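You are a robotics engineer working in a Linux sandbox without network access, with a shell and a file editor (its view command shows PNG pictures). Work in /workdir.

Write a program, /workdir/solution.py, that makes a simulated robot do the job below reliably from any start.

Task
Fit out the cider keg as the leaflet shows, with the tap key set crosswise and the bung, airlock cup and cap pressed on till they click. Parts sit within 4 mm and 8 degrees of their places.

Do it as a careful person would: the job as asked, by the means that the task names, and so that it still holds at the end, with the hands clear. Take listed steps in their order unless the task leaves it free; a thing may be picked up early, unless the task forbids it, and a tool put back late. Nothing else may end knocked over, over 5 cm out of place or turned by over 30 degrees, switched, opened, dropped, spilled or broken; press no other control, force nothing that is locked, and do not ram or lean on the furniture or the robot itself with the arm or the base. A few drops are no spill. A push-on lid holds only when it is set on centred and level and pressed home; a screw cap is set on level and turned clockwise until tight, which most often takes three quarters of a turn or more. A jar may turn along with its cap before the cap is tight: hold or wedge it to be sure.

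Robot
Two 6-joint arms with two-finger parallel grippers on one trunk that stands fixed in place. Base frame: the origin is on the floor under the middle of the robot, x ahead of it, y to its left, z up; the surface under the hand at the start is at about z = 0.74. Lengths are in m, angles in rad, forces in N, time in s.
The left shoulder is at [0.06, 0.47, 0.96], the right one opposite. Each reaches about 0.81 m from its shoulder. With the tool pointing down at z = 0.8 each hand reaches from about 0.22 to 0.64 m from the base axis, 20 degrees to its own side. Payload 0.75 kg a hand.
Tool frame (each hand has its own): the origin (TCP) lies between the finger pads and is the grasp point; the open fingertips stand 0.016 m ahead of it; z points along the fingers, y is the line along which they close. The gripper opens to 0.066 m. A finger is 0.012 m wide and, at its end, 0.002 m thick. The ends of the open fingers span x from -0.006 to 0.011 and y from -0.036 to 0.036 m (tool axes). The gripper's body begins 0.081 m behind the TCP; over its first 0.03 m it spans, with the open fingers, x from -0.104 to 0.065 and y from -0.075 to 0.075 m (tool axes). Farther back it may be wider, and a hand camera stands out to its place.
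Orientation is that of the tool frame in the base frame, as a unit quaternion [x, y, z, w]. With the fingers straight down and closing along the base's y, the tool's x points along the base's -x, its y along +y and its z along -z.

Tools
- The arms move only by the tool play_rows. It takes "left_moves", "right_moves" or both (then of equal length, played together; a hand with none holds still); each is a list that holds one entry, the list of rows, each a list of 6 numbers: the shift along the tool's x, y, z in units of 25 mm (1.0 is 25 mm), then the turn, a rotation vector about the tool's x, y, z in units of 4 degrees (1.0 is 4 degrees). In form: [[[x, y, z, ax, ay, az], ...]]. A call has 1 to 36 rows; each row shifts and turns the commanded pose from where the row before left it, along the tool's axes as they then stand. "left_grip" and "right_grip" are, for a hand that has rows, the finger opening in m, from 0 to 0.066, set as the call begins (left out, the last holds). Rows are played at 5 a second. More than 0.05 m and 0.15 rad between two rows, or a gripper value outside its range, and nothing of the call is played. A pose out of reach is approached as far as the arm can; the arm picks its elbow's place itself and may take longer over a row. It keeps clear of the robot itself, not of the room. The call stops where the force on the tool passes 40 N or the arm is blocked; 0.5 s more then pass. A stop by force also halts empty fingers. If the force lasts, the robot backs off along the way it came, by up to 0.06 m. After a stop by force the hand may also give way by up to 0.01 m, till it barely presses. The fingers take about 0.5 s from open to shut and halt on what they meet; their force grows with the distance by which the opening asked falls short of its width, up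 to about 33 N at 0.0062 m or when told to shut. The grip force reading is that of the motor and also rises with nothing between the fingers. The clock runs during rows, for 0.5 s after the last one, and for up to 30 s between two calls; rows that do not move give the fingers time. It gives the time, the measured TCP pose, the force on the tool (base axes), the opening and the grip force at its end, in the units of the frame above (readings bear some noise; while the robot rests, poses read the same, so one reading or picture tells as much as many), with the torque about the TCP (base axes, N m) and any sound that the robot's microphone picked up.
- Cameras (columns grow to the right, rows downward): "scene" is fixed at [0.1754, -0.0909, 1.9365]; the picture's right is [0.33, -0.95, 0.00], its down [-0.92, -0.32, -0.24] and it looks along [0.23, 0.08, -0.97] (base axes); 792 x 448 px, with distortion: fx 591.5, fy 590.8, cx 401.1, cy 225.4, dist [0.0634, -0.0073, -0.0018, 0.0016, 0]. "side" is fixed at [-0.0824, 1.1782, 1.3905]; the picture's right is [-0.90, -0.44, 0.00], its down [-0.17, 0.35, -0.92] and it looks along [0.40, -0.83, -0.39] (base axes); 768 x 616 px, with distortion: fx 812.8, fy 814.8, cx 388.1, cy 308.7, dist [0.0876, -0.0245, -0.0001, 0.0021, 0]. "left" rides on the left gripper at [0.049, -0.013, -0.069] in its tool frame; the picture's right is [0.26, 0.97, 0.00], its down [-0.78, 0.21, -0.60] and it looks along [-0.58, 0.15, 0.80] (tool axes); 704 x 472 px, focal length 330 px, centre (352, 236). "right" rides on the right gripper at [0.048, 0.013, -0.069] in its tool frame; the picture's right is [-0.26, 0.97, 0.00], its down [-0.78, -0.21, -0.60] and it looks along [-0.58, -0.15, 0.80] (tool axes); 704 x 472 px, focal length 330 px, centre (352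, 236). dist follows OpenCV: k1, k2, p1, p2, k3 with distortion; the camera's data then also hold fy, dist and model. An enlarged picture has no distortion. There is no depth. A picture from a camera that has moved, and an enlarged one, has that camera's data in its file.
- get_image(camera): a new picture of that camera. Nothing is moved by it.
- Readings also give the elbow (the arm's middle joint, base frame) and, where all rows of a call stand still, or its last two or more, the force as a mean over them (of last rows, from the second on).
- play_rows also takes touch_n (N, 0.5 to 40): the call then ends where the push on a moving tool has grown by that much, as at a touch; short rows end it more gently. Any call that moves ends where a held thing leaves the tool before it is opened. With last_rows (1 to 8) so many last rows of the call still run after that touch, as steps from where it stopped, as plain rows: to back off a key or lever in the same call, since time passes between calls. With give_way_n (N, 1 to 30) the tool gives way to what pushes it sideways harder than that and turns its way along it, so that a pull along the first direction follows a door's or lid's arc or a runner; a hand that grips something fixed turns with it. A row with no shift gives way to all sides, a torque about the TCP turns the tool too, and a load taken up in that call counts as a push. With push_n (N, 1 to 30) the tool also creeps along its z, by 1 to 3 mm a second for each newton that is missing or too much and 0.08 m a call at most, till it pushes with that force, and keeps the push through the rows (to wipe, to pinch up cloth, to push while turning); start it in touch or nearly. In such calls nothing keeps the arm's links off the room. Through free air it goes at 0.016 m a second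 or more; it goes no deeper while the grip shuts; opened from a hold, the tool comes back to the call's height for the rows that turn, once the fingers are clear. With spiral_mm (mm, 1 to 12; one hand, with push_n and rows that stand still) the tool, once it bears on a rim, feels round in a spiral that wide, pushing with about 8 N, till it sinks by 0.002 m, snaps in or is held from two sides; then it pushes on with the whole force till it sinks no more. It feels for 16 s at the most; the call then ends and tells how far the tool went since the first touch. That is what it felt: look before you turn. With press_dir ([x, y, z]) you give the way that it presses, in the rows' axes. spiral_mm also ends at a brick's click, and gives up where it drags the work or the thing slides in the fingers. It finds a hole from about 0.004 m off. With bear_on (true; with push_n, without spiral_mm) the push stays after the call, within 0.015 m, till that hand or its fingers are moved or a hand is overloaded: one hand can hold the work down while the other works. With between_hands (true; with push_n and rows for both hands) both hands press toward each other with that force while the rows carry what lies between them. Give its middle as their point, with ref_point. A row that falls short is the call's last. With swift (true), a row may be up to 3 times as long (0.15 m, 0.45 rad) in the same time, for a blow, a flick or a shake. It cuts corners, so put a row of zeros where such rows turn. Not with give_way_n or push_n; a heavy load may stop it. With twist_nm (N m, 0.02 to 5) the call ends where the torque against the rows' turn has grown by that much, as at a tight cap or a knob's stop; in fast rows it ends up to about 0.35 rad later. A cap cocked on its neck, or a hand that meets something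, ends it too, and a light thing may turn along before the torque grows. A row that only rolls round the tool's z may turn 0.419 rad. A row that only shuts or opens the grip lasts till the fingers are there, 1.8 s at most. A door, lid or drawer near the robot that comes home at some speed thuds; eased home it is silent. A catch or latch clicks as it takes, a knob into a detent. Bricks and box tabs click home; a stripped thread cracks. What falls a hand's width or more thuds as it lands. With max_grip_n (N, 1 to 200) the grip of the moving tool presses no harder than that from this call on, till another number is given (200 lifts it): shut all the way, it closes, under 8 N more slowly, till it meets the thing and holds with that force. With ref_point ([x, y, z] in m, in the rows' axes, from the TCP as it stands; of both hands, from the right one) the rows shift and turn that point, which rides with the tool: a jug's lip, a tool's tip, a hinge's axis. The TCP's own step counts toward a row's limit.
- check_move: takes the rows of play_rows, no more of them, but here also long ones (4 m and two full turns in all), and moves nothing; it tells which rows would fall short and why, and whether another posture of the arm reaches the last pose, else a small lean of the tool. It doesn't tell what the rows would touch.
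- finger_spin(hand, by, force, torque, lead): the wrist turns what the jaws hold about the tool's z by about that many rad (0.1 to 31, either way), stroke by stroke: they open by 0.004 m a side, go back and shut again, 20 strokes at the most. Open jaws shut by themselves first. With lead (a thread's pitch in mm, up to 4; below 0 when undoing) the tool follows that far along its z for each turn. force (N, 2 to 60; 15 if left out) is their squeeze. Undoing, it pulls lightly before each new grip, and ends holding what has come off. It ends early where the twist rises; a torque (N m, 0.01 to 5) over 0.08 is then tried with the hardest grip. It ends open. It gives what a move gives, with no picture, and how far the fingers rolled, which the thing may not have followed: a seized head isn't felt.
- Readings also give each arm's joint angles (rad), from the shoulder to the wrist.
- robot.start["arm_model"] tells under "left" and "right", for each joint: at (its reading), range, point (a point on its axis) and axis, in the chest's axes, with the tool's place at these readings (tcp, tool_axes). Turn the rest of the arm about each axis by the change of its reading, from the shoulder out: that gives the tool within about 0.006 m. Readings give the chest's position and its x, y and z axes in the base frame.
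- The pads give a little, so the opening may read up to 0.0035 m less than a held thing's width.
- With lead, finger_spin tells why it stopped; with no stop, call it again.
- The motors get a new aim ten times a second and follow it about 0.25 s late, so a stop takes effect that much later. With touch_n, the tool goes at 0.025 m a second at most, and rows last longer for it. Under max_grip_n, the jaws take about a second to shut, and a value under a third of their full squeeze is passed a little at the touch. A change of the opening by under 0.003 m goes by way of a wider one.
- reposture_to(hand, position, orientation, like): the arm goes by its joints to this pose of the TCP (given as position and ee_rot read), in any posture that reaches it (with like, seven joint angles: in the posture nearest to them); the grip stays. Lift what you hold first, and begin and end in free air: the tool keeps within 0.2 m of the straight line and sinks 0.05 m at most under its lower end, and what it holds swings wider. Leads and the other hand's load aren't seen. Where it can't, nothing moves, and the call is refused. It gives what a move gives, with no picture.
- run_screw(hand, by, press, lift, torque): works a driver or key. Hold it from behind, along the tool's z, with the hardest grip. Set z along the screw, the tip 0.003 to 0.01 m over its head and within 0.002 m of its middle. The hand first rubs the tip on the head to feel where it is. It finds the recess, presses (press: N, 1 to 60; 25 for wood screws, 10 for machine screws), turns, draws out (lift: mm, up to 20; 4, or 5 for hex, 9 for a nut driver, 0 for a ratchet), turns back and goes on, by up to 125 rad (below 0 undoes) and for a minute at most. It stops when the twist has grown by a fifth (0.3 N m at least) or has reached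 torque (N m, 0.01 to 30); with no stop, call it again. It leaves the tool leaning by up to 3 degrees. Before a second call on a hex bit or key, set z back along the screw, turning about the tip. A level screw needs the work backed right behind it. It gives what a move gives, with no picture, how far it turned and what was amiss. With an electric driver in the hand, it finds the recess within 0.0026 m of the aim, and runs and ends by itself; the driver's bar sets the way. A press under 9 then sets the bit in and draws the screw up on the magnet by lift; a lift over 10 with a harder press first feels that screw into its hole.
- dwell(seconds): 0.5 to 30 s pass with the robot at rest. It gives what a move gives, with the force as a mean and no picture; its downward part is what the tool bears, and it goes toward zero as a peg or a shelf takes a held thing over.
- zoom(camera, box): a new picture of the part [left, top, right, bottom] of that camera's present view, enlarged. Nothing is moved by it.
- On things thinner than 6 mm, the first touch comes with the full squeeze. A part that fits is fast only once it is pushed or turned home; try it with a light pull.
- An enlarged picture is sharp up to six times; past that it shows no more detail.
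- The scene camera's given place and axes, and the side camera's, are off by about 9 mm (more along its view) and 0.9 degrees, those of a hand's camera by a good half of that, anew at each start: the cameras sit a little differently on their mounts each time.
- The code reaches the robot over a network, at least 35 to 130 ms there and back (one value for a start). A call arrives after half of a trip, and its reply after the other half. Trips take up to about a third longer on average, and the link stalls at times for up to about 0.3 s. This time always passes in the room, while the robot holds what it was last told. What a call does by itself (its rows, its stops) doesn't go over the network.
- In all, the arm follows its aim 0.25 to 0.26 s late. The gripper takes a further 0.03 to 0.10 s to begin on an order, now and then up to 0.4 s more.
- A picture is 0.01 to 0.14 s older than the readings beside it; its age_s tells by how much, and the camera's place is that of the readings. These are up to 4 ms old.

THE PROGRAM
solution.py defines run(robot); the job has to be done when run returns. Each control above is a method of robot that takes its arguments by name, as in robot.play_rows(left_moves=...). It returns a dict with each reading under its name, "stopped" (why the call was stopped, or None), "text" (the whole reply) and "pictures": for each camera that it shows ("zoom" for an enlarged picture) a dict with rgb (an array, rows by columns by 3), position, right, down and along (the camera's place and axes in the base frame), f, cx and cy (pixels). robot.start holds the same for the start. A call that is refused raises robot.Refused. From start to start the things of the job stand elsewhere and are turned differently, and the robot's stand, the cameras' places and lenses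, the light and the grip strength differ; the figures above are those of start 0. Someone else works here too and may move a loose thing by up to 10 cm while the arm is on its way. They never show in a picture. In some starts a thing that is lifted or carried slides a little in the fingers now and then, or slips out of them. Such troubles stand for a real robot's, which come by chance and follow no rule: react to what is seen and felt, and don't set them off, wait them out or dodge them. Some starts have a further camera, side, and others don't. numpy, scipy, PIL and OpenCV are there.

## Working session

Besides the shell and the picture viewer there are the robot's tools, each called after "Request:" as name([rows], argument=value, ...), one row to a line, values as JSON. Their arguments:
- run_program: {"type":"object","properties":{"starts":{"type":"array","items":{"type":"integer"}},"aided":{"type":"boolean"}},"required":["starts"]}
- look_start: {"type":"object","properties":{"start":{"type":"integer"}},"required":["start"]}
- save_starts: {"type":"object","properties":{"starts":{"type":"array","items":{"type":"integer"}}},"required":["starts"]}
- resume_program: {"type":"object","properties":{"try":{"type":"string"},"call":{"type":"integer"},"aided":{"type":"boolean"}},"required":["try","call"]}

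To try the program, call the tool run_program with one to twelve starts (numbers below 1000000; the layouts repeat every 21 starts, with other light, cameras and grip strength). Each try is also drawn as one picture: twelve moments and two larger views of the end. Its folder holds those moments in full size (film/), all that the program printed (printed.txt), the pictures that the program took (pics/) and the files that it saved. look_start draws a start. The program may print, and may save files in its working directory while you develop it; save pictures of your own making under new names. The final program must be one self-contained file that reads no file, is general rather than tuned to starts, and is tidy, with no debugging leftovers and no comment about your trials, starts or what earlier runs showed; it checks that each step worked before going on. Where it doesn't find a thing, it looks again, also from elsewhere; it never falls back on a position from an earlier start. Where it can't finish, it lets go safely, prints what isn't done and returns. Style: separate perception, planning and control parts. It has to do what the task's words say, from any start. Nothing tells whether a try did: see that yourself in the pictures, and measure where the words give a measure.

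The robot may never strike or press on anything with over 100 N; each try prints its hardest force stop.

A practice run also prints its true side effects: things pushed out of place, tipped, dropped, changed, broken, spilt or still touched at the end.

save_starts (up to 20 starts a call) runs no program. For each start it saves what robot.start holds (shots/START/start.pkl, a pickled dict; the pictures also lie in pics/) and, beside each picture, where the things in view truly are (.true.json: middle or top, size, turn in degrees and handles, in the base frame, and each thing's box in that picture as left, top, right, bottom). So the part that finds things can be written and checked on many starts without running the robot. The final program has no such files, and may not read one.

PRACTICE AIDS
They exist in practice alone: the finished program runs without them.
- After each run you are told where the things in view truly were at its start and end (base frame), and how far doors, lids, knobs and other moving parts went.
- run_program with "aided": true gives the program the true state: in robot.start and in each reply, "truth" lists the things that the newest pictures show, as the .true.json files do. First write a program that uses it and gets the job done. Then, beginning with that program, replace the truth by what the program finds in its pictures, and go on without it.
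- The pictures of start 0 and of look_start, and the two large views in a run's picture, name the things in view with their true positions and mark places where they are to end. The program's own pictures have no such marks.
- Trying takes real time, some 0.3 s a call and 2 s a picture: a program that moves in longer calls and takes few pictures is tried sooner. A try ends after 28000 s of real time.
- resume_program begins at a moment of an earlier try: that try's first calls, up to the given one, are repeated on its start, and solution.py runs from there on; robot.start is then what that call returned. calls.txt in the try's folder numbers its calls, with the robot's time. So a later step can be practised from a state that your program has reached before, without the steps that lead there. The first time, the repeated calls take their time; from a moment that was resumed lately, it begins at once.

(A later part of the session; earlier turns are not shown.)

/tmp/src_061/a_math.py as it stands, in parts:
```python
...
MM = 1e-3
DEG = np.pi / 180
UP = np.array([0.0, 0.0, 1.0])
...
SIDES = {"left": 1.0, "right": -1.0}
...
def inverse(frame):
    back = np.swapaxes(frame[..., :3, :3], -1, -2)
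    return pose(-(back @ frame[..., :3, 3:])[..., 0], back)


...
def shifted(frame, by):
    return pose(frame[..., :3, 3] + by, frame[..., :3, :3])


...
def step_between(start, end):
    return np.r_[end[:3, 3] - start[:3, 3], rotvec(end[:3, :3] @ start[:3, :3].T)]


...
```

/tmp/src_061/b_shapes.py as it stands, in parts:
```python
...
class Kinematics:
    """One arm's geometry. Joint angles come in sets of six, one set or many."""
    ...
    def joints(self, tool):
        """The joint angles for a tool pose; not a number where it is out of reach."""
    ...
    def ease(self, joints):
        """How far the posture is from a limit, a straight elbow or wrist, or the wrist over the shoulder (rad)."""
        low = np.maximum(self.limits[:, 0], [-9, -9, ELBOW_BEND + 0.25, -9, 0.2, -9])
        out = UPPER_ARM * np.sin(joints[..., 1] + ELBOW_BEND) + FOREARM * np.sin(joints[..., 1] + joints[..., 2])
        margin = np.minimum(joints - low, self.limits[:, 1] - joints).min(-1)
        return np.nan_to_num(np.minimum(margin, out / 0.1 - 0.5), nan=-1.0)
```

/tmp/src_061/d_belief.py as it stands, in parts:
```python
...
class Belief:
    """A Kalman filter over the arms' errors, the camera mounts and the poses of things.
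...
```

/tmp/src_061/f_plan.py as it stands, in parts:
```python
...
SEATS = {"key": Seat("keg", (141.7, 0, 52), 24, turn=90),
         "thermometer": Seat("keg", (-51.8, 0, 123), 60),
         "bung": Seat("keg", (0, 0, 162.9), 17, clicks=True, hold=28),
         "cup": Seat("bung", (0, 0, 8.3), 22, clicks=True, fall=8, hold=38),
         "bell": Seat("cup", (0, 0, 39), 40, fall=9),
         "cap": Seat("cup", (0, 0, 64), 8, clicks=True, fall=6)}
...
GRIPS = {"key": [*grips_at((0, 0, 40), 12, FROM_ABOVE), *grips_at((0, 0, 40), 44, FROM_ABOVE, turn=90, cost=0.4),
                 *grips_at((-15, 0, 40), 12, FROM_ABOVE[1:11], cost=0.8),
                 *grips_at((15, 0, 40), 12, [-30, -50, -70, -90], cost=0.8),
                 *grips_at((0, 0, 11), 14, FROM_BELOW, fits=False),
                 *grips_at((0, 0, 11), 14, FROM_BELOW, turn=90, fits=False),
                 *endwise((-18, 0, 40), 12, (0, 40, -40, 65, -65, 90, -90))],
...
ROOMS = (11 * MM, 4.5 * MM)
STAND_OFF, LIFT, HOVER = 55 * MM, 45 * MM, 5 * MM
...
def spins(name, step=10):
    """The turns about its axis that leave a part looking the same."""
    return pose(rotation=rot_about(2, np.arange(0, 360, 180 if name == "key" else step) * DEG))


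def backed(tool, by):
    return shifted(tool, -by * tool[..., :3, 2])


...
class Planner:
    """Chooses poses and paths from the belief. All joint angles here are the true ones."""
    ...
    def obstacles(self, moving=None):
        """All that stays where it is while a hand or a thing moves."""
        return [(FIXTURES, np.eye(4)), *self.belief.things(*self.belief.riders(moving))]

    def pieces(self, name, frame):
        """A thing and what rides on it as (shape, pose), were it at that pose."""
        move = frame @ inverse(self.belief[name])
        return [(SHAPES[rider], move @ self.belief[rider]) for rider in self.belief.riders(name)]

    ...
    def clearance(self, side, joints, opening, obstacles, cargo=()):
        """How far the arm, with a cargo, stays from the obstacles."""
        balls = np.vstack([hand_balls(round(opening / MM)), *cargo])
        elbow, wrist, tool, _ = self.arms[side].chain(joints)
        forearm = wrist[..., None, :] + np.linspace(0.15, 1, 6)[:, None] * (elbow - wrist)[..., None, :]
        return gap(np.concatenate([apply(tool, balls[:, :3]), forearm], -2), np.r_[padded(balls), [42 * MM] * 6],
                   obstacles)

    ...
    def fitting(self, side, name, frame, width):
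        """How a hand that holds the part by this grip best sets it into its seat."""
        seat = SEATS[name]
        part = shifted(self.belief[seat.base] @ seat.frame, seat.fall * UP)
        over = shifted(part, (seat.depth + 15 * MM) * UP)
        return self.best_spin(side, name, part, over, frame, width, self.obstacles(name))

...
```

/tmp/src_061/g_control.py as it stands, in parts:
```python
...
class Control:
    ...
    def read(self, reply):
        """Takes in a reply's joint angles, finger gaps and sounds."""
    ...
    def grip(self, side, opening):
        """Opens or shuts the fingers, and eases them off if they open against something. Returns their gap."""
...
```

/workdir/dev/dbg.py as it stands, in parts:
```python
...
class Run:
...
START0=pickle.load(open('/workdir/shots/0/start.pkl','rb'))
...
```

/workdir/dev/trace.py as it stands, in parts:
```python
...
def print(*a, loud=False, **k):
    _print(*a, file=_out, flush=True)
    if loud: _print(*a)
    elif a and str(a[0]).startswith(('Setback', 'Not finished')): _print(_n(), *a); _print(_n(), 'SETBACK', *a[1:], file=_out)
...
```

Request:
run_program(starts=[222,223,224,225,226,227,228,229,230,232,233,234])

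```text
start 222: the program ran to its end; ended at 575 s after 430 calls; force stops 0; side effects: none; picture: runs/061_start222/film.png
truly, at the start (base frame, m): oak keg middle [0.529, -0.047, 0.831], turned 176.0 degrees; tap key middle [0.497, 0.138, 0.811], turned -72.0 degrees; dial thermometer middle [0.409, 0.157, 0.778], turned -127.0 degrees; airlock bell middle [0.371, -0.309, 0.763], turned -158.0 degrees; bored bung middle [0.584, 0.328, 0.755], turned 140.0 degrees; airlock cup middle [0.363, -0.389, 0.779], turned -100.0 degrees; airlock cap middle [0.564, -0.388, 0.753], turned 165.0 degrees; tall fitting block middle [0.488, 0.169, 0.776], turned -72.0 degrees
truly, at the end (base frame, m): oak keg middle [0.529, -0.047, 0.831], turned 176.0 degrees; tap key middle [0.415, -0.038, 0.815], turned -95.0 degrees; dial thermometer middle [0.608, -0.053, 0.901], turned -84.0 degrees; airlock bell middle [0.555, -0.05, 0.973], turned -43.0 degrees; bored bung middle [0.556, -0.049, 0.918], turned 152.0 degrees; airlock cup middle [0.556, -0.049, 0.951], turned -175.0 degrees; airlock cap middle [0.556, -0.049, 0.99], turned 139.0 degrees
#110 Setback: the thermometer is not where it was
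real 572 s cpu 49 s calls 430 pics 212

start 223: the program ran to its end; ended at 599 s after 422 calls; force stops 0; side effects: none; picture: runs/061_start223/film.png
truly, at the start (base frame, m): oak keg middle [0.587, -0.047, 0.831], turned -87.0 degrees; tap key middle [0.633, 0.181, 0.811], turned -91.0 degrees; dial thermometer middle [0.43, 0.421, 0.778], turned -91.0 degrees; airlock bell middle [0.455, -0.353, 0.763], turned -5.0 degrees; bored bung middle [0.313, 0.032, 0.755], turned 154.0 degrees; airlock cup middle [0.466, -0.068, 0.779], turned -3.0 degrees; airlock cap middle [0.45, -0.225, 0.753], turned 49.0 degrees; low fitting block middle [0.59, -0.25, 0.754], turned -90.0 degrees
truly, at the end (base frame, m): oak keg middle [0.587, -0.047, 0.831], turned -87.0 degrees; tap key middle [0.593, -0.161, 0.815], turned -178.0 degrees; dial thermometer middle [0.583, 0.033, 0.901], turned -47.0 degrees; airlock bell middle [0.585, -0.018, 0.973], turned -74.0 degrees; bored bung middle [0.585, -0.019, 0.918], turned 97.0 degrees; airlock cup middle [0.585, -0.019, 0.951], turned 50.0 degrees; airlock cap middle [0.586, -0.019, 0.99], turned 2.0 degrees
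real 598 s cpu 60 s calls 422 pics 211

start 224: the program ran to its end; ended at 475 s after 359 calls; force stops 0; side effects: none; picture: runs/061_start224/film.png
truly, at the start (base frame, m): oak keg middle [0.414, 0.181, 0.831], turned -1.0 degrees; tap key middle [0.549, 0.379, 0.811], turned -88.0 degrees; dial thermometer middle [0.656, 0.432, 0.752], turned -162.0 degrees; airlock bell middle [0.651, 0.083, 0.763], turned 36.0 degrees; bored bung middle [0.439, 0.416, 0.755], turned 33.0 degrees; airlock cup middle [0.343, 0.003, 0.779], turned -136.0 degrees; airlock cap middle [0.451, -0.181, 0.753], turned -69.0 degrees; low fitting block middle [0.54, -0.15, 0.754], turned -90.0 degrees
truly, at the end (base frame, m): oak keg middle [0.414, 0.181, 0.831], turned -1.0 degrees; tap key middle [0.529, 0.18, 0.815], turned 89.0 degrees; dial thermometer middle [0.335, 0.183, 0.901], turned 18.0 degrees; airlock bell middle [0.386, 0.183, 0.973], turned 14.0 degrees; bored bung middle [0.387, 0.182, 0.918], turned -49.0 degrees; airlock cup middle [0.387, 0.182, 0.951], turned -168.0 degrees; airlock cap middle [0.387, 0.182, 0.99], turned -107.0 degrees
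real 457 s cpu 41 s calls 359 pics 187

start 225: the program ran to its end; ended at 847 s after 570 calls; force stops 0; side effects: none; picture: runs/061_start225/film.png
truly, at the start (base frame, m): oak keg middle [0.559, -0.077, 0.831], turned -86.0 degrees; tap key middle [0.659, 0.202, 0.811], turned -87.0 degrees; dial thermometer middle [0.537, 0.411, 0.778], turned -67.0 degrees; airlock bell middle [0.477, -0.415, 0.763], turned 63.0 degrees; bored bung middle [0.512, 0.114, 0.755], turned 107.0 degrees; airlock cup middle [0.404, -0.064, 0.779], turned -95.0 degrees; airlock cap middle [0.484, -0.322, 0.753], turned -92.0 degrees
truly, at the end (base frame, m): oak keg middle [0.65, -0.099, 0.831], turned -80.0 degrees; tap key middle [0.67, -0.212, 0.815], turned 9.0 degrees; dial thermometer middle [0.636, -0.021, 0.901], turned -147.0 degrees; airlock bell middle [0.644, -0.071, 0.973], turned 18.0 degrees; bored bung middle [0.645, -0.072, 0.918], turned 134.0 degrees; airlock cup middle [0.645, -0.072, 0.951], turned -62.0 degrees; airlock cap middle [0.646, -0.072, 0.99], turned -2.0 degrees
#18 Setback: the keg is not where it was
#319 Setback: the cup is stuck
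#351 Setback: the right arm doesn't reach
real 749 s cpu 67 s calls 570 pics 281

start 226: the program ran to its end; ended at 753 s after 520 calls; force stops 0; side effects: none; picture: runs/061_start226/film.png
truly, at the start (base frame, m): oak keg middle [0.504, -0.028, 0.831], turned 19.0 degrees; tap key middle [0.649, 0.212, 0.811], turned -129.0 degrees; dial thermometer middle [0.412, 0.325, 0.778], turned -157.0 degrees; airlock bell middle [0.335, -0.342, 0.763], turned 86.0 degrees; bored bung middle [0.481, 0.152, 0.755], turned 161.0 degrees; airlock cup middle [0.446, -0.225, 0.779], turned 14.0 degrees; airlock cap middle [0.513, -0.336, 0.753], turned 125.0 degrees; low fitting block middle [0.59, -0.25, 0.754], turned -90.0 degrees
truly, at the end (base frame, m): oak keg middle [0.505, -0.027, 0.831], turned 18.0 degrees; tap key middle [0.614, 0.008, 0.815], turned -70.0 degrees; dial thermometer middle [0.43, -0.052, 0.901], turned -25.0 degrees; airlock bell middle [0.478, -0.037, 0.973], turned -152.0 degrees; bored bung middle [0.479, -0.036, 0.918], turned -118.0 degrees; airlock cup middle [0.479, -0.036, 0.951], turned -31.0 degrees; airlock cap middle [0.479, -0.036, 0.99], turned -133.0 degrees
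#84 Setback: the left hand is held up
#160 Setback: no hand can fit the key
real 694 s cpu 62 s calls 520 pics 236

start 227: the program ran to its end; ended at 612 s after 400 calls; force stops 0; side effects: none; picture: runs/061_start227/film.png
truly, at the start (base frame, m): oak keg middle [0.553, -0.054, 0.831], turned -102.0 degrees; tap key middle [0.602, 0.168, 0.811], turned -104.0 degrees; dial thermometer middle [0.548, 0.364, 0.778], turned -24.0 degrees; airlock bell middle [0.4, -0.085, 0.763], turned -156.0 degrees; bored bung middle [0.363, 0.164, 0.755], turned 159.0 degrees; airlock cup middle [0.324, -0.34, 0.779], turned 164.0 degrees; airlock cap middle [0.302, -0.199, 0.753], turned -76.0 degrees
truly, at the end (base frame, m): oak keg middle [0.553, -0.054, 0.831], turned -102.0 degrees; tap key middle [0.528, -0.167, 0.815], turned -12.0 degrees; dial thermometer middle [0.569, 0.023, 0.901], turned -149.0 degrees; airlock bell middle [0.558, -0.027, 0.973], turned -108.0 degrees; bored bung middle [0.558, -0.028, 0.918], turned 136.0 degrees; airlock cup middle [0.558, -0.028, 0.951], turned 82.0 degrees; airlock cap middle [0.558, -0.028, 0.99], turned 173.0 degrees
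real 560 s cpu 56 s calls 400 pics 202

start 228: the program ran to its end; ended at 740 s after 519 calls; force stops 0; side effects: none; picture: runs/061_start228/film.png
truly, at the start (base frame, m): oak keg middle [0.473, 0.039, 0.831], turned 24.0 degrees; tap key middle [0.487, 0.299, 0.811], turned -120.0 degrees; dial thermometer middle [0.572, 0.368, 0.79], turned -20.0 degrees; airlock bell middle [0.367, -0.12, 0.763], turned 30.0 degrees; bored bung middle [0.676, 0.158, 0.755], turned 66.0 degrees; airlock cup middle [0.382, -0.177, 0.779], turned -10.0 degrees; airlock cap middle [0.51, -0.284, 0.753], turned 0.0 degrees; low fitting block middle [0.54, -0.2, 0.754], turned -90.0 degrees; tall fitting block middle [0.503, 0.328, 0.776], turned -120.0 degrees
truly, at the end (base frame, m): oak keg middle [0.474, 0.04, 0.831], turned 23.0 degrees; tap key middle [0.58, 0.084, 0.815], turned -65.0 degrees; dial thermometer middle [0.401, 0.008, 0.901], turned -74.0 degrees; airlock bell middle [0.449, 0.029, 0.973], turned -47.0 degrees; bored bung middle [0.449, 0.029, 0.918], turned 110.0 degrees; airlock cup middle [0.449, 0.029, 0.951], turned -96.0 degrees; airlock cap middle [0.449, 0.029, 0.99], turned -37.0 degrees
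#152 Setback: no hand can fit the key
real 644 s cpu 52 s calls 519 pics 239

start 229: the program ran to its end; ended at 560 s after 395 calls; force stops 0; side effects: none; picture: runs/061_start229/film.png
truly, at the start (base frame, m): oak keg middle [0.503, 0.04, 0.831], turned -13.0 degrees; tap key middle [0.576, 0.255, 0.811], turned -67.0 degrees; dial thermometer middle [0.7, 0.395, 0.778], turned -25.0 degrees; airlock bell middle [0.595, -0.326, 0.763], turned -19.0 degrees; bored bung middle [0.455, 0.212, 0.755], turned 16.0 degrees; airlock cup middle [0.641, -0.112, 0.779], turned -137.0 degrees; airlock cap middle [0.525, -0.328, 0.753], turned 72.0 degrees; low fitting block middle [0.54, -0.2, 0.754], turned -90.0 degrees
truly, at the end (base frame, m): oak keg middle [0.494, 0.017, 0.831], turned 13.0 degrees; tap key middle [0.606, 0.043, 0.815], turned -77.0 degrees; dial thermometer middle [0.417, 0.0, 0.901], turned 80.0 degrees; airlock bell middle [0.467, 0.01, 0.973], turned 63.0 degrees; bored bung middle [0.468, 0.011, 0.918], turned -32.0 degrees; airlock cup middle [0.468, 0.011, 0.951], turned -104.0 degrees; airlock cap middle [0.468, 0.011, 0.99], turned 175.0 degrees
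real 543 s cpu 64 s calls 395 pics 199

start 230: the program ran to its end; ended at 491 s after 360 calls; force stops 0; side effects: none; picture: runs/061_start230/film.png
truly, at the start (base frame, m): oak keg middle [0.323, -0.066, 0.831], turned 99.0 degrees; tap key middle [0.573, 0.155, 0.811], turned -104.0 degrees; dial thermometer middle [0.476, 0.46, 0.778], turned 50.0 degrees; airlock bell middle [0.459, -0.416, 0.763], turned -95.0 degrees; bored bung middle [0.447, 0.214, 0.755], turned 170.0 degrees; airlock cup middle [0.474, 0.094, 0.779], turned -160.0 degrees; airlock cap middle [0.568, -0.033, 0.753], turned 132.0 degrees; low fitting block middle [0.54, -0.25, 0.754], turned -90.0 degrees; tall fitting block middle [0.581, 0.187, 0.776], turned -104.0 degrees
truly, at the end (base frame, m): oak keg middle [0.323, -0.066, 0.831], turned 99.0 degrees; tap key middle [0.305, 0.047, 0.815], turned -171.0 degrees; dial thermometer middle [0.335, -0.144, 0.901], turned 149.0 degrees; airlock bell middle [0.328, -0.093, 0.973], turned 14.0 degrees; bored bung middle [0.328, -0.093, 0.918], turned -162.0 degrees; airlock cup middle [0.328, -0.093, 0.951], turned 138.0 degrees; airlock cap middle [0.328, -0.092, 0.99], turned 151.0 degrees
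real 475 s cpu 50 s calls 360 pics 189

start 232: the program ran to its end; ended at 590 s after 421 calls; force stops 0; side effects: none; picture: runs/061_start232/film.png
truly, at the start (base frame, m): oak keg middle [0.389, 0.052, 0.831], turned -133.0 degrees; tap key middle [0.619, 0.217, 0.811], turned -115.0 degrees; dial thermometer middle [0.656, 0.155, 0.778], turned 153.0 degrees; airlock bell middle [0.573, -0.348, 0.763], turned 146.0 degrees; bored bung middle [0.393, 0.358, 0.755], turned 50.0 degrees; airlock cup middle [0.626, 0.025, 0.779], turned -132.0 degrees; airlock cap middle [0.457, -0.339, 0.753], turned -56.0 degrees; low fitting block middle [0.54, -0.2, 0.754], turned -90.0 degrees
truly, at the end (base frame, m): oak keg middle [0.389, 0.052, 0.831], turned -133.0 degrees; tap key middle [0.311, -0.031, 0.815], turned -43.0 degrees; dial thermometer middle [0.443, 0.111, 0.901], turned -172.0 degrees; airlock bell middle [0.408, 0.072, 0.973], turned -107.0 degrees; bored bung middle [0.407, 0.072, 0.918], turned 37.0 degrees; airlock cup middle [0.407, 0.072, 0.951], turned -84.0 degrees; airlock cap middle [0.407, 0.072, 0.99], turned -109.0 degrees
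real 558 s cpu 57 s calls 421 pics 213

start 233: the program ran to its end; ended at 488 s after 369 calls; force stops 0; side effects: none; picture: runs/061_start233/film.png
truly, at the start (base frame, m): oak keg middle [0.47, -0.101, 0.831], turned 52.0 degrees; tap key middle [0.638, 0.147, 0.811], turned -64.0 degrees; dial thermometer middle [0.476, 0.417, 0.778], turned -38.0 degrees; airlock bell middle [0.456, -0.295, 0.763], turned -92.0 degrees; bored bung middle [0.427, 0.088, 0.755], turned -91.0 degrees; airlock cup middle [0.588, -0.422, 0.779], turned 28.0 degrees; airlock cap middle [0.379, -0.354, 0.753], turned 96.0 degrees; low fitting block middle [0.54, -0.3, 0.754], turned -90.0 degrees
truly, at the end (base frame, m): oak keg middle [0.47, -0.101, 0.831], turned 52.0 degrees; tap key middle [0.54, -0.01, 0.815], turned -38.0 degrees; dial thermometer middle [0.422, -0.164, 0.901], turned -140.0 degrees; airlock bell middle [0.453, -0.123, 0.973], turned -141.0 degrees; bored bung middle [0.453, -0.123, 0.918], turned -79.0 degrees; airlock cup middle [0.453, -0.123, 0.951], turned 109.0 degrees; airlock cap middle [0.453, -0.123, 0.99], turned 38.0 degrees
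real 496 s cpu 49 s calls 369 pics 189

start 234: the program ran to its end; ended at 507 s after 400 calls; force stops 0; side effects: none; picture: runs/061_start234/film.png
truly, at the start (base frame, m): oak keg middle [0.382, 0.025, 0.831], turned 103.0 degrees; tap key middle [0.579, 0.273, 0.811], turned -97.0 degrees; dial thermometer middle [0.605, 0.214, 0.778], turned -75.0 degrees; airlock bell middle [0.555, -0.126, 0.763], turned 78.0 degrees; bored bung middle [0.397, 0.309, 0.755], turned -70.0 degrees; airlock cup middle [0.554, -0.074, 0.779], turned -13.0 degrees; airlock cap middle [0.54, -0.419, 0.753], turned 30.0 degrees; tall fitting block middle [0.583, 0.306, 0.776], turned -97.0 degrees
truly, at the end (base frame, m): oak keg middle [0.382, 0.025, 0.831], turned 103.0 degrees; tap key middle [0.356, 0.137, 0.815], turned -167.0 degrees; dial thermometer middle [0.4, -0.052, 0.901], turned 157.0 degrees; airlock bell middle [0.387, -0.002, 0.973], turned 61.0 degrees; bored bung middle [0.388, -0.002, 0.918], turned -170.0 degrees; airlock cup middle [0.388, -0.002, 0.951], turned -29.0 degrees; airlock cap middle [0.388, -0.001, 0.99], turned 142.0 degrees
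#157 Setback: the bung is not where it was
real 497 s cpu 52 s calls 400 pics 200
```

```bash
cd /workdir; cp -r src /tmp/src_061; for r in 061_start226 061_start228; do echo == $r; sed -n '/FIT key/,/FIT thermometer/p' runs/$r/log.txt | grep -E "^#|TEXT|key_turning|grip . 0|search" | grep -v "^Setback" | cut -c1-110 | head -60; done
```

```text
== 061_start226
#37 t=80 FIT key
#37 t=80 TURN_KEY
   key_turning ('left', '[0.0 2.5 48.3]', '[0.0 0.0]', '-25 c5.6')
   #48 grip l 0 -> 42.9 F33
#54 t=119 PICK key
#54 t=119 GRASP key L x-15 z40 w12 p50 o34 c4.9
   #63 grip l 0 -> 11.0 F33
#65 t=136 INSERT key o21 c3.1
#74 t=149 WATCH right key
#77 t=156 ENTER left key
#84 SETBACK the left hand is held up
#84 t=165 GET_CLEAR
#87 t=170 SURVEY
#99 t=182 SEARCH_BY_HAND
#99 t=182 FIT key
#99 t=182 PASS_OVER key
#101 t=190 GRASP key R x0 z11 w14 p-115 o36 c11.0
   #112 grip r 0 -> 12.5 F33
#115 t=212 PASS_OVER key
#117 t=221 GRASP key L x-15 z40 w12 p50 o34 c4.0
   #126 grip l 0 -> 11.0 F33
#129 t=239 PASS_OVER key
#132 t=250 GRASP key R x0 z11 w14 p115 o36 c11.0
   #141 grip r 0 -> 12.8 F34
#144 t=266 PASS_OVER key
#146 t=270 GRASP key L x-15 z40 w12 p50 o34 c4.0
   #157 grip l 0 -> 11.3 F33
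#160 SETBACK no hand can fit the key
#160 t=286 GET_CLEAR
#161 t=287 SURVEY
#173 t=298 SEARCH_BY_HAND
#173 t=298 FIT key
#173 t=298 INSERT key o21 c3.8
#181 t=312 WATCH right key
#184 t=318 ENTER left key
#200 t=334 SURVEY
#213 t=347 FIT thermometer
== 061_start228
#38 t=78 FIT key
#38 t=78 PICK thermometer
#38 t=78 GRASP thermometer L x0 z70 w40 p30 o62 c0.3
   #48 grip l 0 -> 38.1 F33
#50 t=94 SET_DOWN
#59 t=109 SURVEY
   #70 search scene thermometer [298.2 288.5 752.1] tilt 73
#71 t=112 TURN_KEY
   key_turning None
#71 t=112 PICK key
#71 t=112 GRASP key L x-15 z40 w12 p40 o34 c3.3
   #80 grip l 0 -> 10.9 F33
#82 t=131 PASS_OVER key
#84 t=144 GRASP key R x0 z11 w14 p-135 o36 c9.8
   #95 grip r 0 -> 12.6 F32
#98 t=166 PASS_OVER key
#101 t=181 GRASP key L x-15 z40 w12 p40 o34 c2.8
   #116 grip l 0 -> 10.9 F33
#119 t=202 PASS_OVER key
#121 t=210 GRASP key R x0 z11 w14 p-145 o36 c9.8
   #130 grip r 0 -> 12.6 F33
#133 t=223 PASS_OVER key
#135 t=228 GRASP key L x-15 z40 w12 p40 o34 c2.8
   #149 grip l 0 -> 10.9 F33
#152 SETBACK no hand can fit the key
#152 t=254 GET_CLEAR
#153 t=255 SURVEY
#166 t=273 SEARCH_BY_HAND
#166 t=273 FIT key
#166 t=273 PASS_OVER key
#168 t=281 GRASP key R x0 z11 w14 p-135 o36 c9.8
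   #178 grip r 0 -> 12.6 F33
#181 t=301 PASS_OVER key
#184 t=316 GRASP key L x-15 z40 w12 p40 o34 c2.8
   #194 grip l 0 -> 10.9 F33
#197 t=336 INSERT key o21 c2.0
#209 t=356 WATCH right key
#212 t=362 ENTER left key
#226 t=374 SURVEY
#239 t=387 FIT thermometer
```

```bash
cd /workdir; sed -n '133,268p;301,400p' src/f_plan.py
```

```text
    for opening, frames in ((held_opening, (relative, backed(relative, 25 * MM))),
                            (held_opening + 2 * ROOMS[1], (relative, shifted(relative, 20 * MM * UP)))):
        centres = apply(np.stack(frames), balls[:, :3])
        costs.append(gap(centres, padded(balls), [(hand_shape(round(opening / MM)), np.eye(4))]).min(0))
    return 2 * tightness(np.minimum(*costs) - 1.5 * MM)


@functools.lru_cache(None)
def hand_over_costs(name):
    """What it costs to pass a part from each grip (rows) to each grip (columns)."""
    grips, turns = GRIPS[name], spins(name, 45)
    return np.array([[hands_apart(turns @ taker.frame, taker.opening(ROOMS[0]), giver.frame, giver.width).min()
                      for taker in grips] for giver in grips]) + HAND_OVER_COST


def keg_pushes():
    """Pushes on the keg's side: tool poses to start from, and the keg's step for each metre pushed."""
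    for x, end in itertools.product((-84, -60, 0, 60, 84), (1, -1)):
        point = np.array([x, end * (np.sqrt(barrel_radius(x) ** 2 - 20 ** 2) + HOVER / MM), 116]) * MM
        headings = np.arange(-60, 61, 20)[:, None] - 90 * end
        turns = leaning(headings * DEG, np.arange(20, 81, 10) * DEG).reshape(-1, 3, 3)
        spin = -end * point[0] / KEG_GYRATION ** 2
        step = np.array([0, -end, 0, 0, 0, spin]) / (1 + (spin * KEG_GYRATION) ** 2)
        yield pose(point - turns @ FINGERTIP, turns), step


def straying(move):
    """How far a move takes the keg out of place, as a share of what may be left at the end."""
    points = np.array([np.zeros(3), SHAPES["keg"].middle])
    shift = np.linalg.norm(apply(move, points) - points, axis=1).max()
    return max(shift / (45 * MM), abs(heading_of(move)) / (27 * DEG))


class Choice:
    """One way of doing a thing with one hand. The tool's frame and the move are in the thing's frame."""

    def __init__(self, cost, side=None, grip=None, frame=None, opening=None, move=None):
        self.cost, self.side, self.grip, self.frame, self.opening, self.move = cost, side, grip, frame, opening, move

    def total(self):
        return self.cost + self.grip.cost


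class Planner:
    """Chooses poses and paths from the belief. All joint angles here are the true ones."""

    def __init__(self, belief):
        self.belief, self.arms = belief, belief.arms
        self.random = np.random.default_rng(0)

    def posture(self, side):
        return self.belief.joints[side] + self.belief.value[side]

    def load(self, side):
        return next((name for name in PARTS if name in self.belief and self.belief.parent[name] == side), None)

    def obstacles(self, moving=None):
        """All that stays where it is while a hand or a thing moves."""
        return [(FIXTURES, np.eye(4)), *self.belief.things(*self.belief.riders(moving))]

    def pieces(self, name, frame):
        """A thing and what rides on it as (shape, pose), were it at that pose."""
        move = frame @ inverse(self.belief[name])
        return [(SHAPES[rider], move @ self.belief[rider]) for rider in self.belief.riders(name)]

    def cargo(self, side):
        """What a hand carries, as small balls in the tool frame."""
        into = inverse(self.belief[side])
        points = [apply(into @ self.belief[name], outline(name)) for name in self.belief.riders(side)]
        return [np.c_[part, np.full(len(part), 0.5 * MM)] for part in points]

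    def clearance(self, side, joints, opening, obstacles, cargo=()):
        """How far the arm, with a cargo, stays from the obstacles."""
        balls = np.vstack([hand_balls(round(opening / MM)), *cargo])
        elbow, wrist, tool, _ = self.arms[side].chain(joints)
        forearm = wrist[..., None, :] + np.linspace(0.15, 1, 6)[:, None] * (elbow - wrist)[..., None, :]
        return gap(np.concatenate([apply(tool, balls[:, :3]), forearm], -2), np.r_[padded(balls), [42 * MM] * 6],
                   obstacles)

    def strain(self, side, tools):
        """The joints for sequences of poses (steps, ..., 4, 4) and how awkward each sequence is."""
        arm = self.arms[side]
        joints = arm.joints(tools)
        ease = arm.ease(joints).min(0)
        smooth = np.nan_to_num(np.abs(np.diff(joints, axis=0)).max((0, -1), initial=0), nan=9) < 1.0
        twist = np.nan_to_num(0.1 * joints[0, ..., 3] ** 2 + 0.03 * joints[0, ..., 5] ** 2)
        cramp = 2 * np.maximum(1 - ease / 0.5, 0) ** 2 + 60 * np.maximum(0.1 - ease, 0)
        return joints, np.where((ease > 0.025) & smooth, twist + cramp, np.inf)

    def rate(self, side, tools, width, obstacles, lifted=None, load=()):
        """The cost and the finger opening for reaching each tool pose along its z.

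        lifted: where the tool goes with the load, given as pieces; only the shut hand has to fit there.
        """
        steps = [tools, backed(tools, 0.35 * STAND_OFF), backed(tools, STAND_OFF)]
        joints, cost = self.strain(side, np.stack(steps[::-1] + [tools] + (lifted or [])))
        some, opening = np.isfinite(cost), np.zeros(len(tools))
        if not some.any():
            return cost, opening
        options = [min(width + 2 * room, WIDEST) for room in ROOMS]
        tight = np.array([tightness(self.clearance(side, joints[:3, some], option, [*obstacles, *load]).min(0))
                          + 0.5 * rank for rank, option in enumerate(options)])
        cost[some] += tight.min(0)
        opening[some] = np.array(options)[tight.argmin(0)]
        some = np.isfinite(cost)
        if lifted and some.any():
            cost[some] += 0.5 * tightness(self.clearance(side, joints[4:, some], width, obstacles).min(0))
        return cost, opening

    def best_spin(self, side, name, part, goal, frame, width, obstacles, grip=None):
        """The best turn of a grip (the tool's pose in the part's frame) for moving a part to a goal."""
        frames = spins(name) @ frame
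        lifted = [nudged(part, share * step_between(part, goal)) @ frames for share in (0.4, 1)]
        cost, opening = self.rate(side, part @ frames, width, obstacles, lifted, self.pieces(name, part))
        best = cost.argmin()
        return Choice(cost[best], side, grip, frames[best], opening[best])

    def fitting(self, side, name, frame, width):
        """How a hand that holds the part by this grip best sets it into its seat."""
        seat = SEATS[name]
        part = shifted(self.belief[seat.base] @ seat.frame, seat.fall * UP)
        over = shifted(part, (seat.depth + 15 * MM) * UP)
        return self.best_spin(side, name, part, over, frame, width, self.obstacles(name))

    def nearest(self, name, frames, width, aside=(0, 0, 0)):
        """The easiest of some tool poses, given in the frame of a part that stays where it is."""
        frames, best = pose(aside) @ (spins(name)[:, None] @ np.array(frames)).reshape(-1, 4, 4), Choice(np.inf)
        tools = self.belief[name] @ frames
        for side in SIDES:
            cost, openings = self.rate(side, tools, width, self.obstacles())
            cost += 4 * (1 + tools[:, 2, 2]) + 3 * np.linalg.norm(tools[:, :3, 3] - self.belief[side][:3, 3], axis=1)
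            i = cost.argmin()
            best = min(best, Choice(cost[i], side, None, frames[i], openings[i]), key=lambda option: option.cost)
        return best

    def tapping(self, name):
    def prospects(self, name, hand_overs):
        """For each hand and grip, the cost of fitting the part with at most so many hand-overs."""
        own = np.array([grip.cost for grip in GRIPS[name]])
        costs = {side: own + [self.fitting(side, name, grip.frame, grip.width).cost if grip.fits else np.inf
                              for grip in GRIPS[name]] for side in SIDES}
        for _ in range(hand_overs):
            costs = {side: np.minimum(costs[side], own + (hand_over_costs(name) + costs[other(side)]).min(1))
                     for side in SIDES}
        return costs

    def picking(self, name):
        """The hand and grip to take a part with, so that it can be fitted afterwards."""
        part, obstacles, best = self.belief[name], self.obstacles(name), Choice(np.inf)
        over = shifted(part, (LIFT + (SEATS[name].depth if self.belief.parent[name] else 0)) * UP)
        for hand_overs in (0, 3):
            options = [(cost + extra, side, grip, backed(grip.frame, short))
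                       for side, costs in self.prospects(name, hand_overs).items()
                       for grip, cost in zip(GRIPS[name], costs) for short, extra in ((0, 0), (SHALLOW, SHALLOW_COST))]
            for cost, side, grip, frame in sorted(options, key=lambda option: option[0]):
                if cost < best.cost:
                    choice = self.best_spin(side, name, part, over, frame, grip.width, obstacles, grip)
                    choice.cost += cost
                    best = min(best, choice, key=lambda option: option.cost)
            if best.cost < HAND_OVER_COST + 2:
                break
        return best

    def supposing(self, name, frame):
        """A planner for the room as it would be with a thing at another pose."""
        belief = copy.copy(self.belief)
        belief.value = {**belief.value, name: inverse(belief[belief.parent[name]]) @ frame}
        return Planner(belief)

    def propped(self, name):
        """Whether a part stands against the block that the key is in, and would fall if that were jogged."""
        belief = self.belief
        if not (name in belief and "key" in belief and belief.parent["key"] == "tall block"):
            return False
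        points = apply(belief[name], outline(name))
        return belief[name][2, 2] > 0.9 and gap(points, 0, [(SHAPES["tall block"], belief["tall block"])]) < 10 * MM

    def in_reach(self, name):
        """Whether a part's seat is within easy reach, and the part can be taken where it is."""
        if min(map(min, self.prospects(name, 0).values())) > HAND_OVER_COST:
            return False
        return self.belief.parent[name] is not None or self.picking(name).side is not None

    def key_turning(self):
        """The turn of the key in its block that spares the most trouble later, if any does."""
        key, obstacles, best = self.belief["key"], self.obstacles("key"), Choice(self.picking("key").cost - 1)
        for turn in (-25, 25, -45, 45, -70, 70) if best.cost > HAND_OVER_COST - 1 else ():
            move = pose(rotation=rot_about(2, turn * DEG))
            choice = min((self.best_spin(side, "key", key, key @ move, grip.frame, grip.width, obstacles, grip)
                          for side in SIDES for grip in GRIPS["key"] if grip.fits), key=Choice.total)
            choice.move, choice.cost = move, 0.5 * choice.total()
            if choice.cost < best.cost:
                choice.cost += self.supposing("key", key @ move).picking("key").cost
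                best = min(best, choice, key=lambda option: option.cost)
        return best

    def shoving(self, trouble):
        """The push on the keg's side that lessens trouble(planner) the most, if any does."""
        keg, obstacles, best = self.belief["keg"], self.obstacles("keg"), Choice(trouble(self) - 1)
        others = np.vstack([apply(self.belief[name], outline(name)) for name in SHAPES
                            if name in self.belief and name not in self.belief.riders("keg")])
        load = self.pieces("keg", keg)
        for frames, twist in keg_pushes():
            for length in np.array([30, 45, 60, 75]) * MM:
                goal, move = keg @ nudged(np.eye(4), twist * length), nudged(np.eye(4), twist * (length + 1.5 * HOVER))
                gaps = SHAPES["keg"].distance(apply(inverse(np.array([keg, goal])), others), 0.05)
                if (gaps[1] < np.minimum(gaps[0], 15 * MM)).any():
                    break
                costs = {side: 0.5 * self.rate(side, keg @ frames, 0, obstacles, [goal @ frames], load)[0]
                         for side in SIDES}
                side = min(SIDES, key=lambda side: costs[side].min())
                if costs[side].min() < best.cost:
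                    cost = costs[side].min() + trouble(self.supposing("keg", goal))
                    if cost < best.cost:
                        best = Choice(cost, side, frame=frames[costs[side].argmin()], move=move)
        return best

    def meeting(self, name, giver, width):
        """Where the giver holds a part out, and how the other hand takes it: (tool pose, choice)."""
        taker, held = other(giver), self.belief.value[name]
        options = []
        for grip, cost in zip(GRIPS[name], self.prospects(name, 2)[taker]):
            if np.isfinite(cost):
                frames, opening = spins(name, 15) @ grip.frame, grip.opening(ROOMS[0])
                costs = cost + hands_apart(frames, opening, inverse(held), width)
                options += [Choice(total, taker, grip, frame, opening)
                            for total, frame in zip(costs, frames) if total < np.inf]
        options = sorted(options, key=lambda option: option.cost)[:40]
        if not options:
            return None, None
        count, draw = 6000, self.random.uniform
        drawn = self.random.integers(len(options), size=count)
        axes = leaning(draw(-1.2, 1.2, count) - SIDES[giver] * 1.3, draw(0, 1.9, count))
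        offers = pose(draw((0.26, -0.14, 1.0), (0.46, 0.14, 1.2), (count, 3)), axes @ rot_about(2, draw(-3, 3, count)))
        takes = offers @ held @ np.array([option.frame for option in options])[drawn]
        give_joints, give_cost = self.strain(giver, np.stack([offers, backed(offers, STAND_OFF)]))
```

```bash
cd /workdir; sed -n '28,107p' src/f_plan.py; cat > /tmp/k.py <<'EOF'
exec(open('/workdir/dev/dbg.py').read())
def state(R,call):
    s=pickle.loads(R.T['states'][call]); B=Belief({h:Kinematics(h,START0) for h in SIDES}); vars(B).update(s['belief'])
    for h in SIDES: B.arms[h].shoulder=B.value[h+' shoulder'][:3,3]
    return B,s
for run,calls in (('061_start228',(82,119,166,197)),('061_start226',(65,99,129,173))):
    R=Run(run)
    for c in calls:
        B,s=state(R,c); P=Planner(B); name,gi,h=s['held']; side=h['side']; grip=GRIPS[name][gi]
        act=inverse(B.value[name]); nom=min(spins(name)@grip.frame,key=lambda f:np.linalg.norm(step_between(f,act)))
        st=step_between(nom,act); print(run,c,side,'dev',st[:3]/MM,st[3:]/DEG)
        for lab,fr in (('nominal',nom),('actual',act)):
            seat=SEATS[name]; part=B[seat.base]@seat.frame; over=shifted(part,(seat.depth+15*MM)*UP)
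            frames=spins(name)@fr; tools=part@frames
            steps=np.stack([backed(tools,STAND_OFF),backed(tools,.35*STAND_OFF),tools,over@frames])
            j=B.arms[side].joints(steps); e=B.arms[side].ease(j); i=e.min(0).argmax()
            cl=[P.clearance(side,j[:3,i],grip.width+2*r,[*P.obstacles(name),*P.pieces(name,part)])/MM for r in ROOMS]
            print('  ',lab,'cost %.1f'%P.fitting(side,name,fr,grip.width).cost,'ease',e[:,i],'q',j[2,i],'clear',*cl,P.clearance(side,j[2:,i],grip.width,P.obstacles(name))/MM)
EOF
python /tmp/k.py; sed -n '/#77 t=156 ENTER/,/#87 t=170/p' runs/061_start226/log.txt | cut -c1-120
```

```text
class Grip:
    """A way to hold a part: the tool's pose in the part's frame, and the width it closes on.

    pitch is the angle from the part's downward axis to the fingers; above zero the hand's
    camera faces the part's lower end. With a roll, the fingers close along the part's axis.
    """

    def __init__(self, point, width, pitch, turn=0, roll=0, cost=0.0, fits=True):
        axes = leaning(turn * DEG, pitch * DEG) @ rot_about(2, roll * DEG)
        self.frame, self.width = pose(np.array(point) * MM - axes @ PAD, axes), width * MM
        self.fits = fits and 0 <= pitch <= 90
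        self.cost = cost + (0.5 * ((pitch - 30) / 30) ** 2 if self.fits else 1.0)

    def opening(self, room):
        return min(self.width + 2 * room, WIDEST)


def grips_at(point, width, pitches, **more):
    return [Grip(point, width, pitch, **more) for pitch in pitches]


def endwise(point, width, turns=(0,)):
    """Grips that close along a part's axis, for one that lies on its side."""
    return [Grip(point, width, 90, turn, roll, cost=1.5, fits=False) for turn in turns for roll in (90, -90)]


FROM_ABOVE = [0, 15, 30, 40, 45, 50, 55, 60, 70, 80, 90, -20, -45, -70]
FROM_BELOW = [90, 115, 135, 145, 155, 180, -155, -145, -135, -115, -90]
GRIPS = {"key": [*grips_at((0, 0, 40), 12, FROM_ABOVE), *grips_at((0, 0, 40), 44, FROM_ABOVE, turn=90, cost=0.4),
                 *grips_at((-15, 0, 40), 12, FROM_ABOVE[1:11], cost=0.8),
                 *grips_at((15, 0, 40), 12, [-30, -50, -70, -90], cost=0.8),
                 *grips_at((0, 0, 11), 14, FROM_BELOW, fits=False),
                 *grips_at((0, 0, 11), 14, FROM_BELOW, turn=90, fits=False),
                 *endwise((-18, 0, 40), 12, (0, 40, -40, 65, -65, 90, -90))],
         "thermometer": [*grips_at((0, 0, 70), 40, FROM_ABOVE), *grips_at((0, 0, 25), 6, FROM_BELOW, fits=False),
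                         *grips_at((0, 0, 11), 6, FROM_BELOW, cost=0.6, fits=False),
                         *grips_at((0, 0, 6), 6, [135, 145, 150, -150, -145, -135], cost=2.0, fits=False),
                         *grips_at((0, 0, 48), 6, [90, -90, 115, -115], fits=False), *endwise((-14, 0, 69.5), 13)],
         "bung": [*grips_at((0, 0, 29.5), 36, FROM_ABOVE), *grips_at((0, 0, 6), 26, FROM_BELOW, fits=False),
                  *endwise((-3, 0, 15), 30)],
         "cup": [*grips_at((0, 0, 58), 36, FROM_ABOVE), *grips_at((0, 0, 34), 36, FROM_BELOW, fits=False)],
         "bell": [*grips_at((0, 0, 41), 22, FROM_ABOVE), *grips_at((0, 0, 10), 22, FROM_BELOW, fits=False),
                  *endwise((-7, 0, 22.5), 45)],
         "cap": [*grips_at((0, 0, 17), 42, FROM_ABOVE), *grips_at((0, 0, 8), 42, FROM_BELOW, fits=False),
                 *endwise((-17, 0, 13.5), 27)]}

# The table, its far corner with the bottle and the glasses, and the robot's own stand.
FIXTURES = Shape(box((-300, 1000), (-700, 700), (640, 740)), box((735, 1000), (465, 750), (740, 1060)), *STAND.solids)

# The tilts (degrees) at which a part stays where it is put down.
STEADY_TILTS = {"key": [0, 80], "thermometer": [180, 74], "bung": [0, 180], "cup": [180, 90],
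                "bell": [0, 180], "cap": [0, 180]}

# The room beside each open finger: as wanted, and at the least.
ROOMS = (11 * MM, 4.5 * MM)
STAND_OFF, LIFT, HOVER = 55 * MM, 45 * MM, 5 * MM
LEAST_CLEARANCE, EASY_CLEARANCE = 1.0 * MM, 14 * MM
HAND_OVER_COST = 6.0
SHALLOW, SHALLOW_COST = 5 * MM, 2.5
KEG_GYRATION = 100 * MM
# The tilts up to which a part counts as level, and up to which a cocked cap can be pressed home.
LEVEL, COCKED = 6 * DEG, 18 * DEG


def spins(name, step=10):
    """The turns about its axis that leave a part looking the same."""
    return pose(rotation=rot_about(2, np.arange(0, 360, 180 if name == "key" else step) * DEG))


def backed(tool, by):
    return shifted(tool, -by * tool[..., :3, 2])


@functools.lru_cache(None)
def outline(name):
    """Points along a thing's edges, in its own frame."""
    points = np.vstack([SHAPES[name].edges(np.array(eye), 7 * MM)[0] for eye in ((1.0, 0, 0), (0, 1.0, 0))])
    return np.unique(points.round(4), axis=0)


061_start228 82 left dev [-1.13 -0.01 -0.39] [-0.23 -0.39  0.52]
   nominal cost 1.9 ease [0.48 0.45 0.44 0.5 ] q [ 0.5   0.78  1.26  0.72  0.64 -1.14] clear [17.18  2.81 -5.09] [22.87  6.86  1.48] [ 5.94 16.4 ]
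   actual cost inf ease [0.47 0.44 0.43 0.5 ] q [ 0.5   0.79  1.26  0.7   0.63 -1.12] clear [16.08  1.44 -5.45] [21.87  6.16  0.66] [ 4.67 15.8 ]
061_start228 119 left dev [-1.14 -0.06 -0.95] [ 0.01 -0.07  0.38]
   nominal cost 1.9 ease [0.48 0.45 0.44 0.5 ] q [ 0.5   0.78  1.26  0.72  0.64 -1.15] clear [17.18  2.81 -5.09] [22.87  6.86  1.48] [ 5.94 16.4 ]
   actual cost inf ease [0.47 0.44 0.43 0.5 ] q [ 0.5   0.79  1.26  0.71  0.64 -1.13] clear [16.27  1.63 -5.35] [22.04  5.96  0.82] [ 4.87 15.62]
061_start228 166 left dev [-0.08 -0.04 -0.02] [-0.38 -0.99  0.62]
   nominal cost 1.9 ease [0.48 0.45 0.44 0.5 ] q [ 0.5   0.78  1.26  0.72  0.64 -1.15] clear [17.18  2.81 -5.09] [22.87  6.86  1.48] [ 5.94 16.4 ]
   actual cost inf ease [0.47 0.45 0.44 0.5 ] q [ 0.5   0.78  1.26  0.67  0.64 -1.1 ] clear [16.29  1.75 -5.68] [22.2   6.8   0.76] [ 5.04 16.17]
061_start228 197 left dev [ 0.32  0.04 -0.22] [-0.24 -0.34  0.37]
   nominal cost 1.9 ease [0.48 0.45 0.44 0.5 ] q [ 0.5   0.78  1.26  0.72  0.64 -1.15] clear [17.18  2.81 -5.09] [22.87  6.86  1.48] [ 5.94 16.4 ]
   actual cost 2.0 ease [0.47 0.44 0.43 0.5 ] q [ 0.5   0.78  1.27  0.7   0.63 -1.13] clear [16.62  2.27 -5.37] [22.43  6.98  1.17] [ 5.47 16.17]
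061_start226 65 left dev [1.27 0.01 0.41] [0.06 1.37 0.24]
   nominal cost 2.9 ease [0.34 0.21 0.13 0.19] q [ 0.53  1.09  0.75  0.81  0.75 -1.16] clear [17.94  3.26 -4.48] [23.64  7.06  1.85] [ 6.32 15.77]
   actual cost 3.1 ease [0.34 0.21 0.12 0.17] q [ 0.54  1.1   0.71  0.76  0.77 -1.1 ] clear [17.37  2.95 -4.81] [23.08  6.42  1.5 ] [ 5.78 15.46]
061_start226 99 left dev [ 2.1  -0.03  0.35] [0.19 1.48 0.88]
   nominal cost 2.9 ease [0.34 0.21 0.13 0.18] q [ 0.53  1.09  0.73  0.81  0.75 -1.15] clear [17.94  3.26 -4.48] [23.64  7.06  1.85] [ 6.32 15.77]
   actual cost inf ease [0.34 0.2  0.12 0.17] q [ 0.54  1.1   0.7   0.74  0.76 -1.08] clear [16.28  2.44 -5.48] [22.34  5.98  0.43] [ 4.69 15.06]
061_start226 129 left dev [-0.25  0.07  0.11] [-1.19 -0.47  0.68]
   nominal cost 2.9 ease [0.34 0.21 0.13 0.18] q [ 0.53  1.09  0.74  0.81  0.75 -1.15] clear [17.94  3.26 -4.48] [23.64  7.06  1.85] [ 6.32 15.77]
   actual cost inf ease [0.35 0.22 0.14 0.2 ] q [ 0.54  1.08  0.76  0.79  0.72 -1.14] clear [16.43  1.96 -5.91] [22.36  6.9   0.46] [ 5.   15.22]
061_start226 173 left dev [-1.17 -0.08 -2.65] [ 1.18 -2.64  0.67]
   nominal cost 2.9 ease [0.34 0.21 0.13 0.18] q [ 0.53  1.09  0.73  0.81  0.75 -1.15] clear [17.94  3.26 -4.48] [23.64  7.06  1.85] [ 6.32 15.77]
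   actual cost 3.8 ease [0.31 0.18 0.09 0.14] q [ 0.54  1.13  0.65  0.71  0.81 -1.03] clear [17.11  2.69 -4.64] [22.96  5.58  1.37] [ 3.53 15.2 ]
#77 t=156 ENTER left key
   #78 move l 14mm short[-1.8 1.9 -12.7][0.8 1.0 0.0] F[7.4 -3.7 1.5]
   #79 move l 13mm short[1.0 -0.8 7.0][-0.4 -0.5 -0.1] F[1.3 -1.2 3.1]
   #80 move l 7mm short[-1.7 0.6 -2.0][0.1 -0.0 0.2] F[-4.6 1.5 -4.5]
   #81 move l 3mm short[1.5 -0.3 7.6][-0.4 -0.2 -0.2] F[19.7 -11.0 -3.3]
   #82 move l 8mm short[-0.9 -0.8 0.2][-0.1 -0.1 0.0] F[4.4 -4.2 -5.2]
   #83 move l 1mm short[0.4 -1.3 3.2][-0.1 -0.1 0.0] F[19.3 -9.1 -3.9]
   #84 move l 4mm short[-1.3 1.1 -5.1][0.3 0.4 0.1] F[14.6 -6.7 -3.8]
Setback: the left hand is held up
#84 SETBACK the left hand is held up
#84 t=165 GET_CLEAR
   #85 grip r 66 -> 66.1 F0
   #86 move l 30mm short[2.2 -1.4 5.1][-0.1 -0.4 -0.2] F[2.1 -1.7 -4.9]
   #87 move l 30mm short[2.6 -0.1 6.6][-0.4 -0.6 0.0] F[0.9 -0.3 -6.6]
#87 t=170 SURVEY
```

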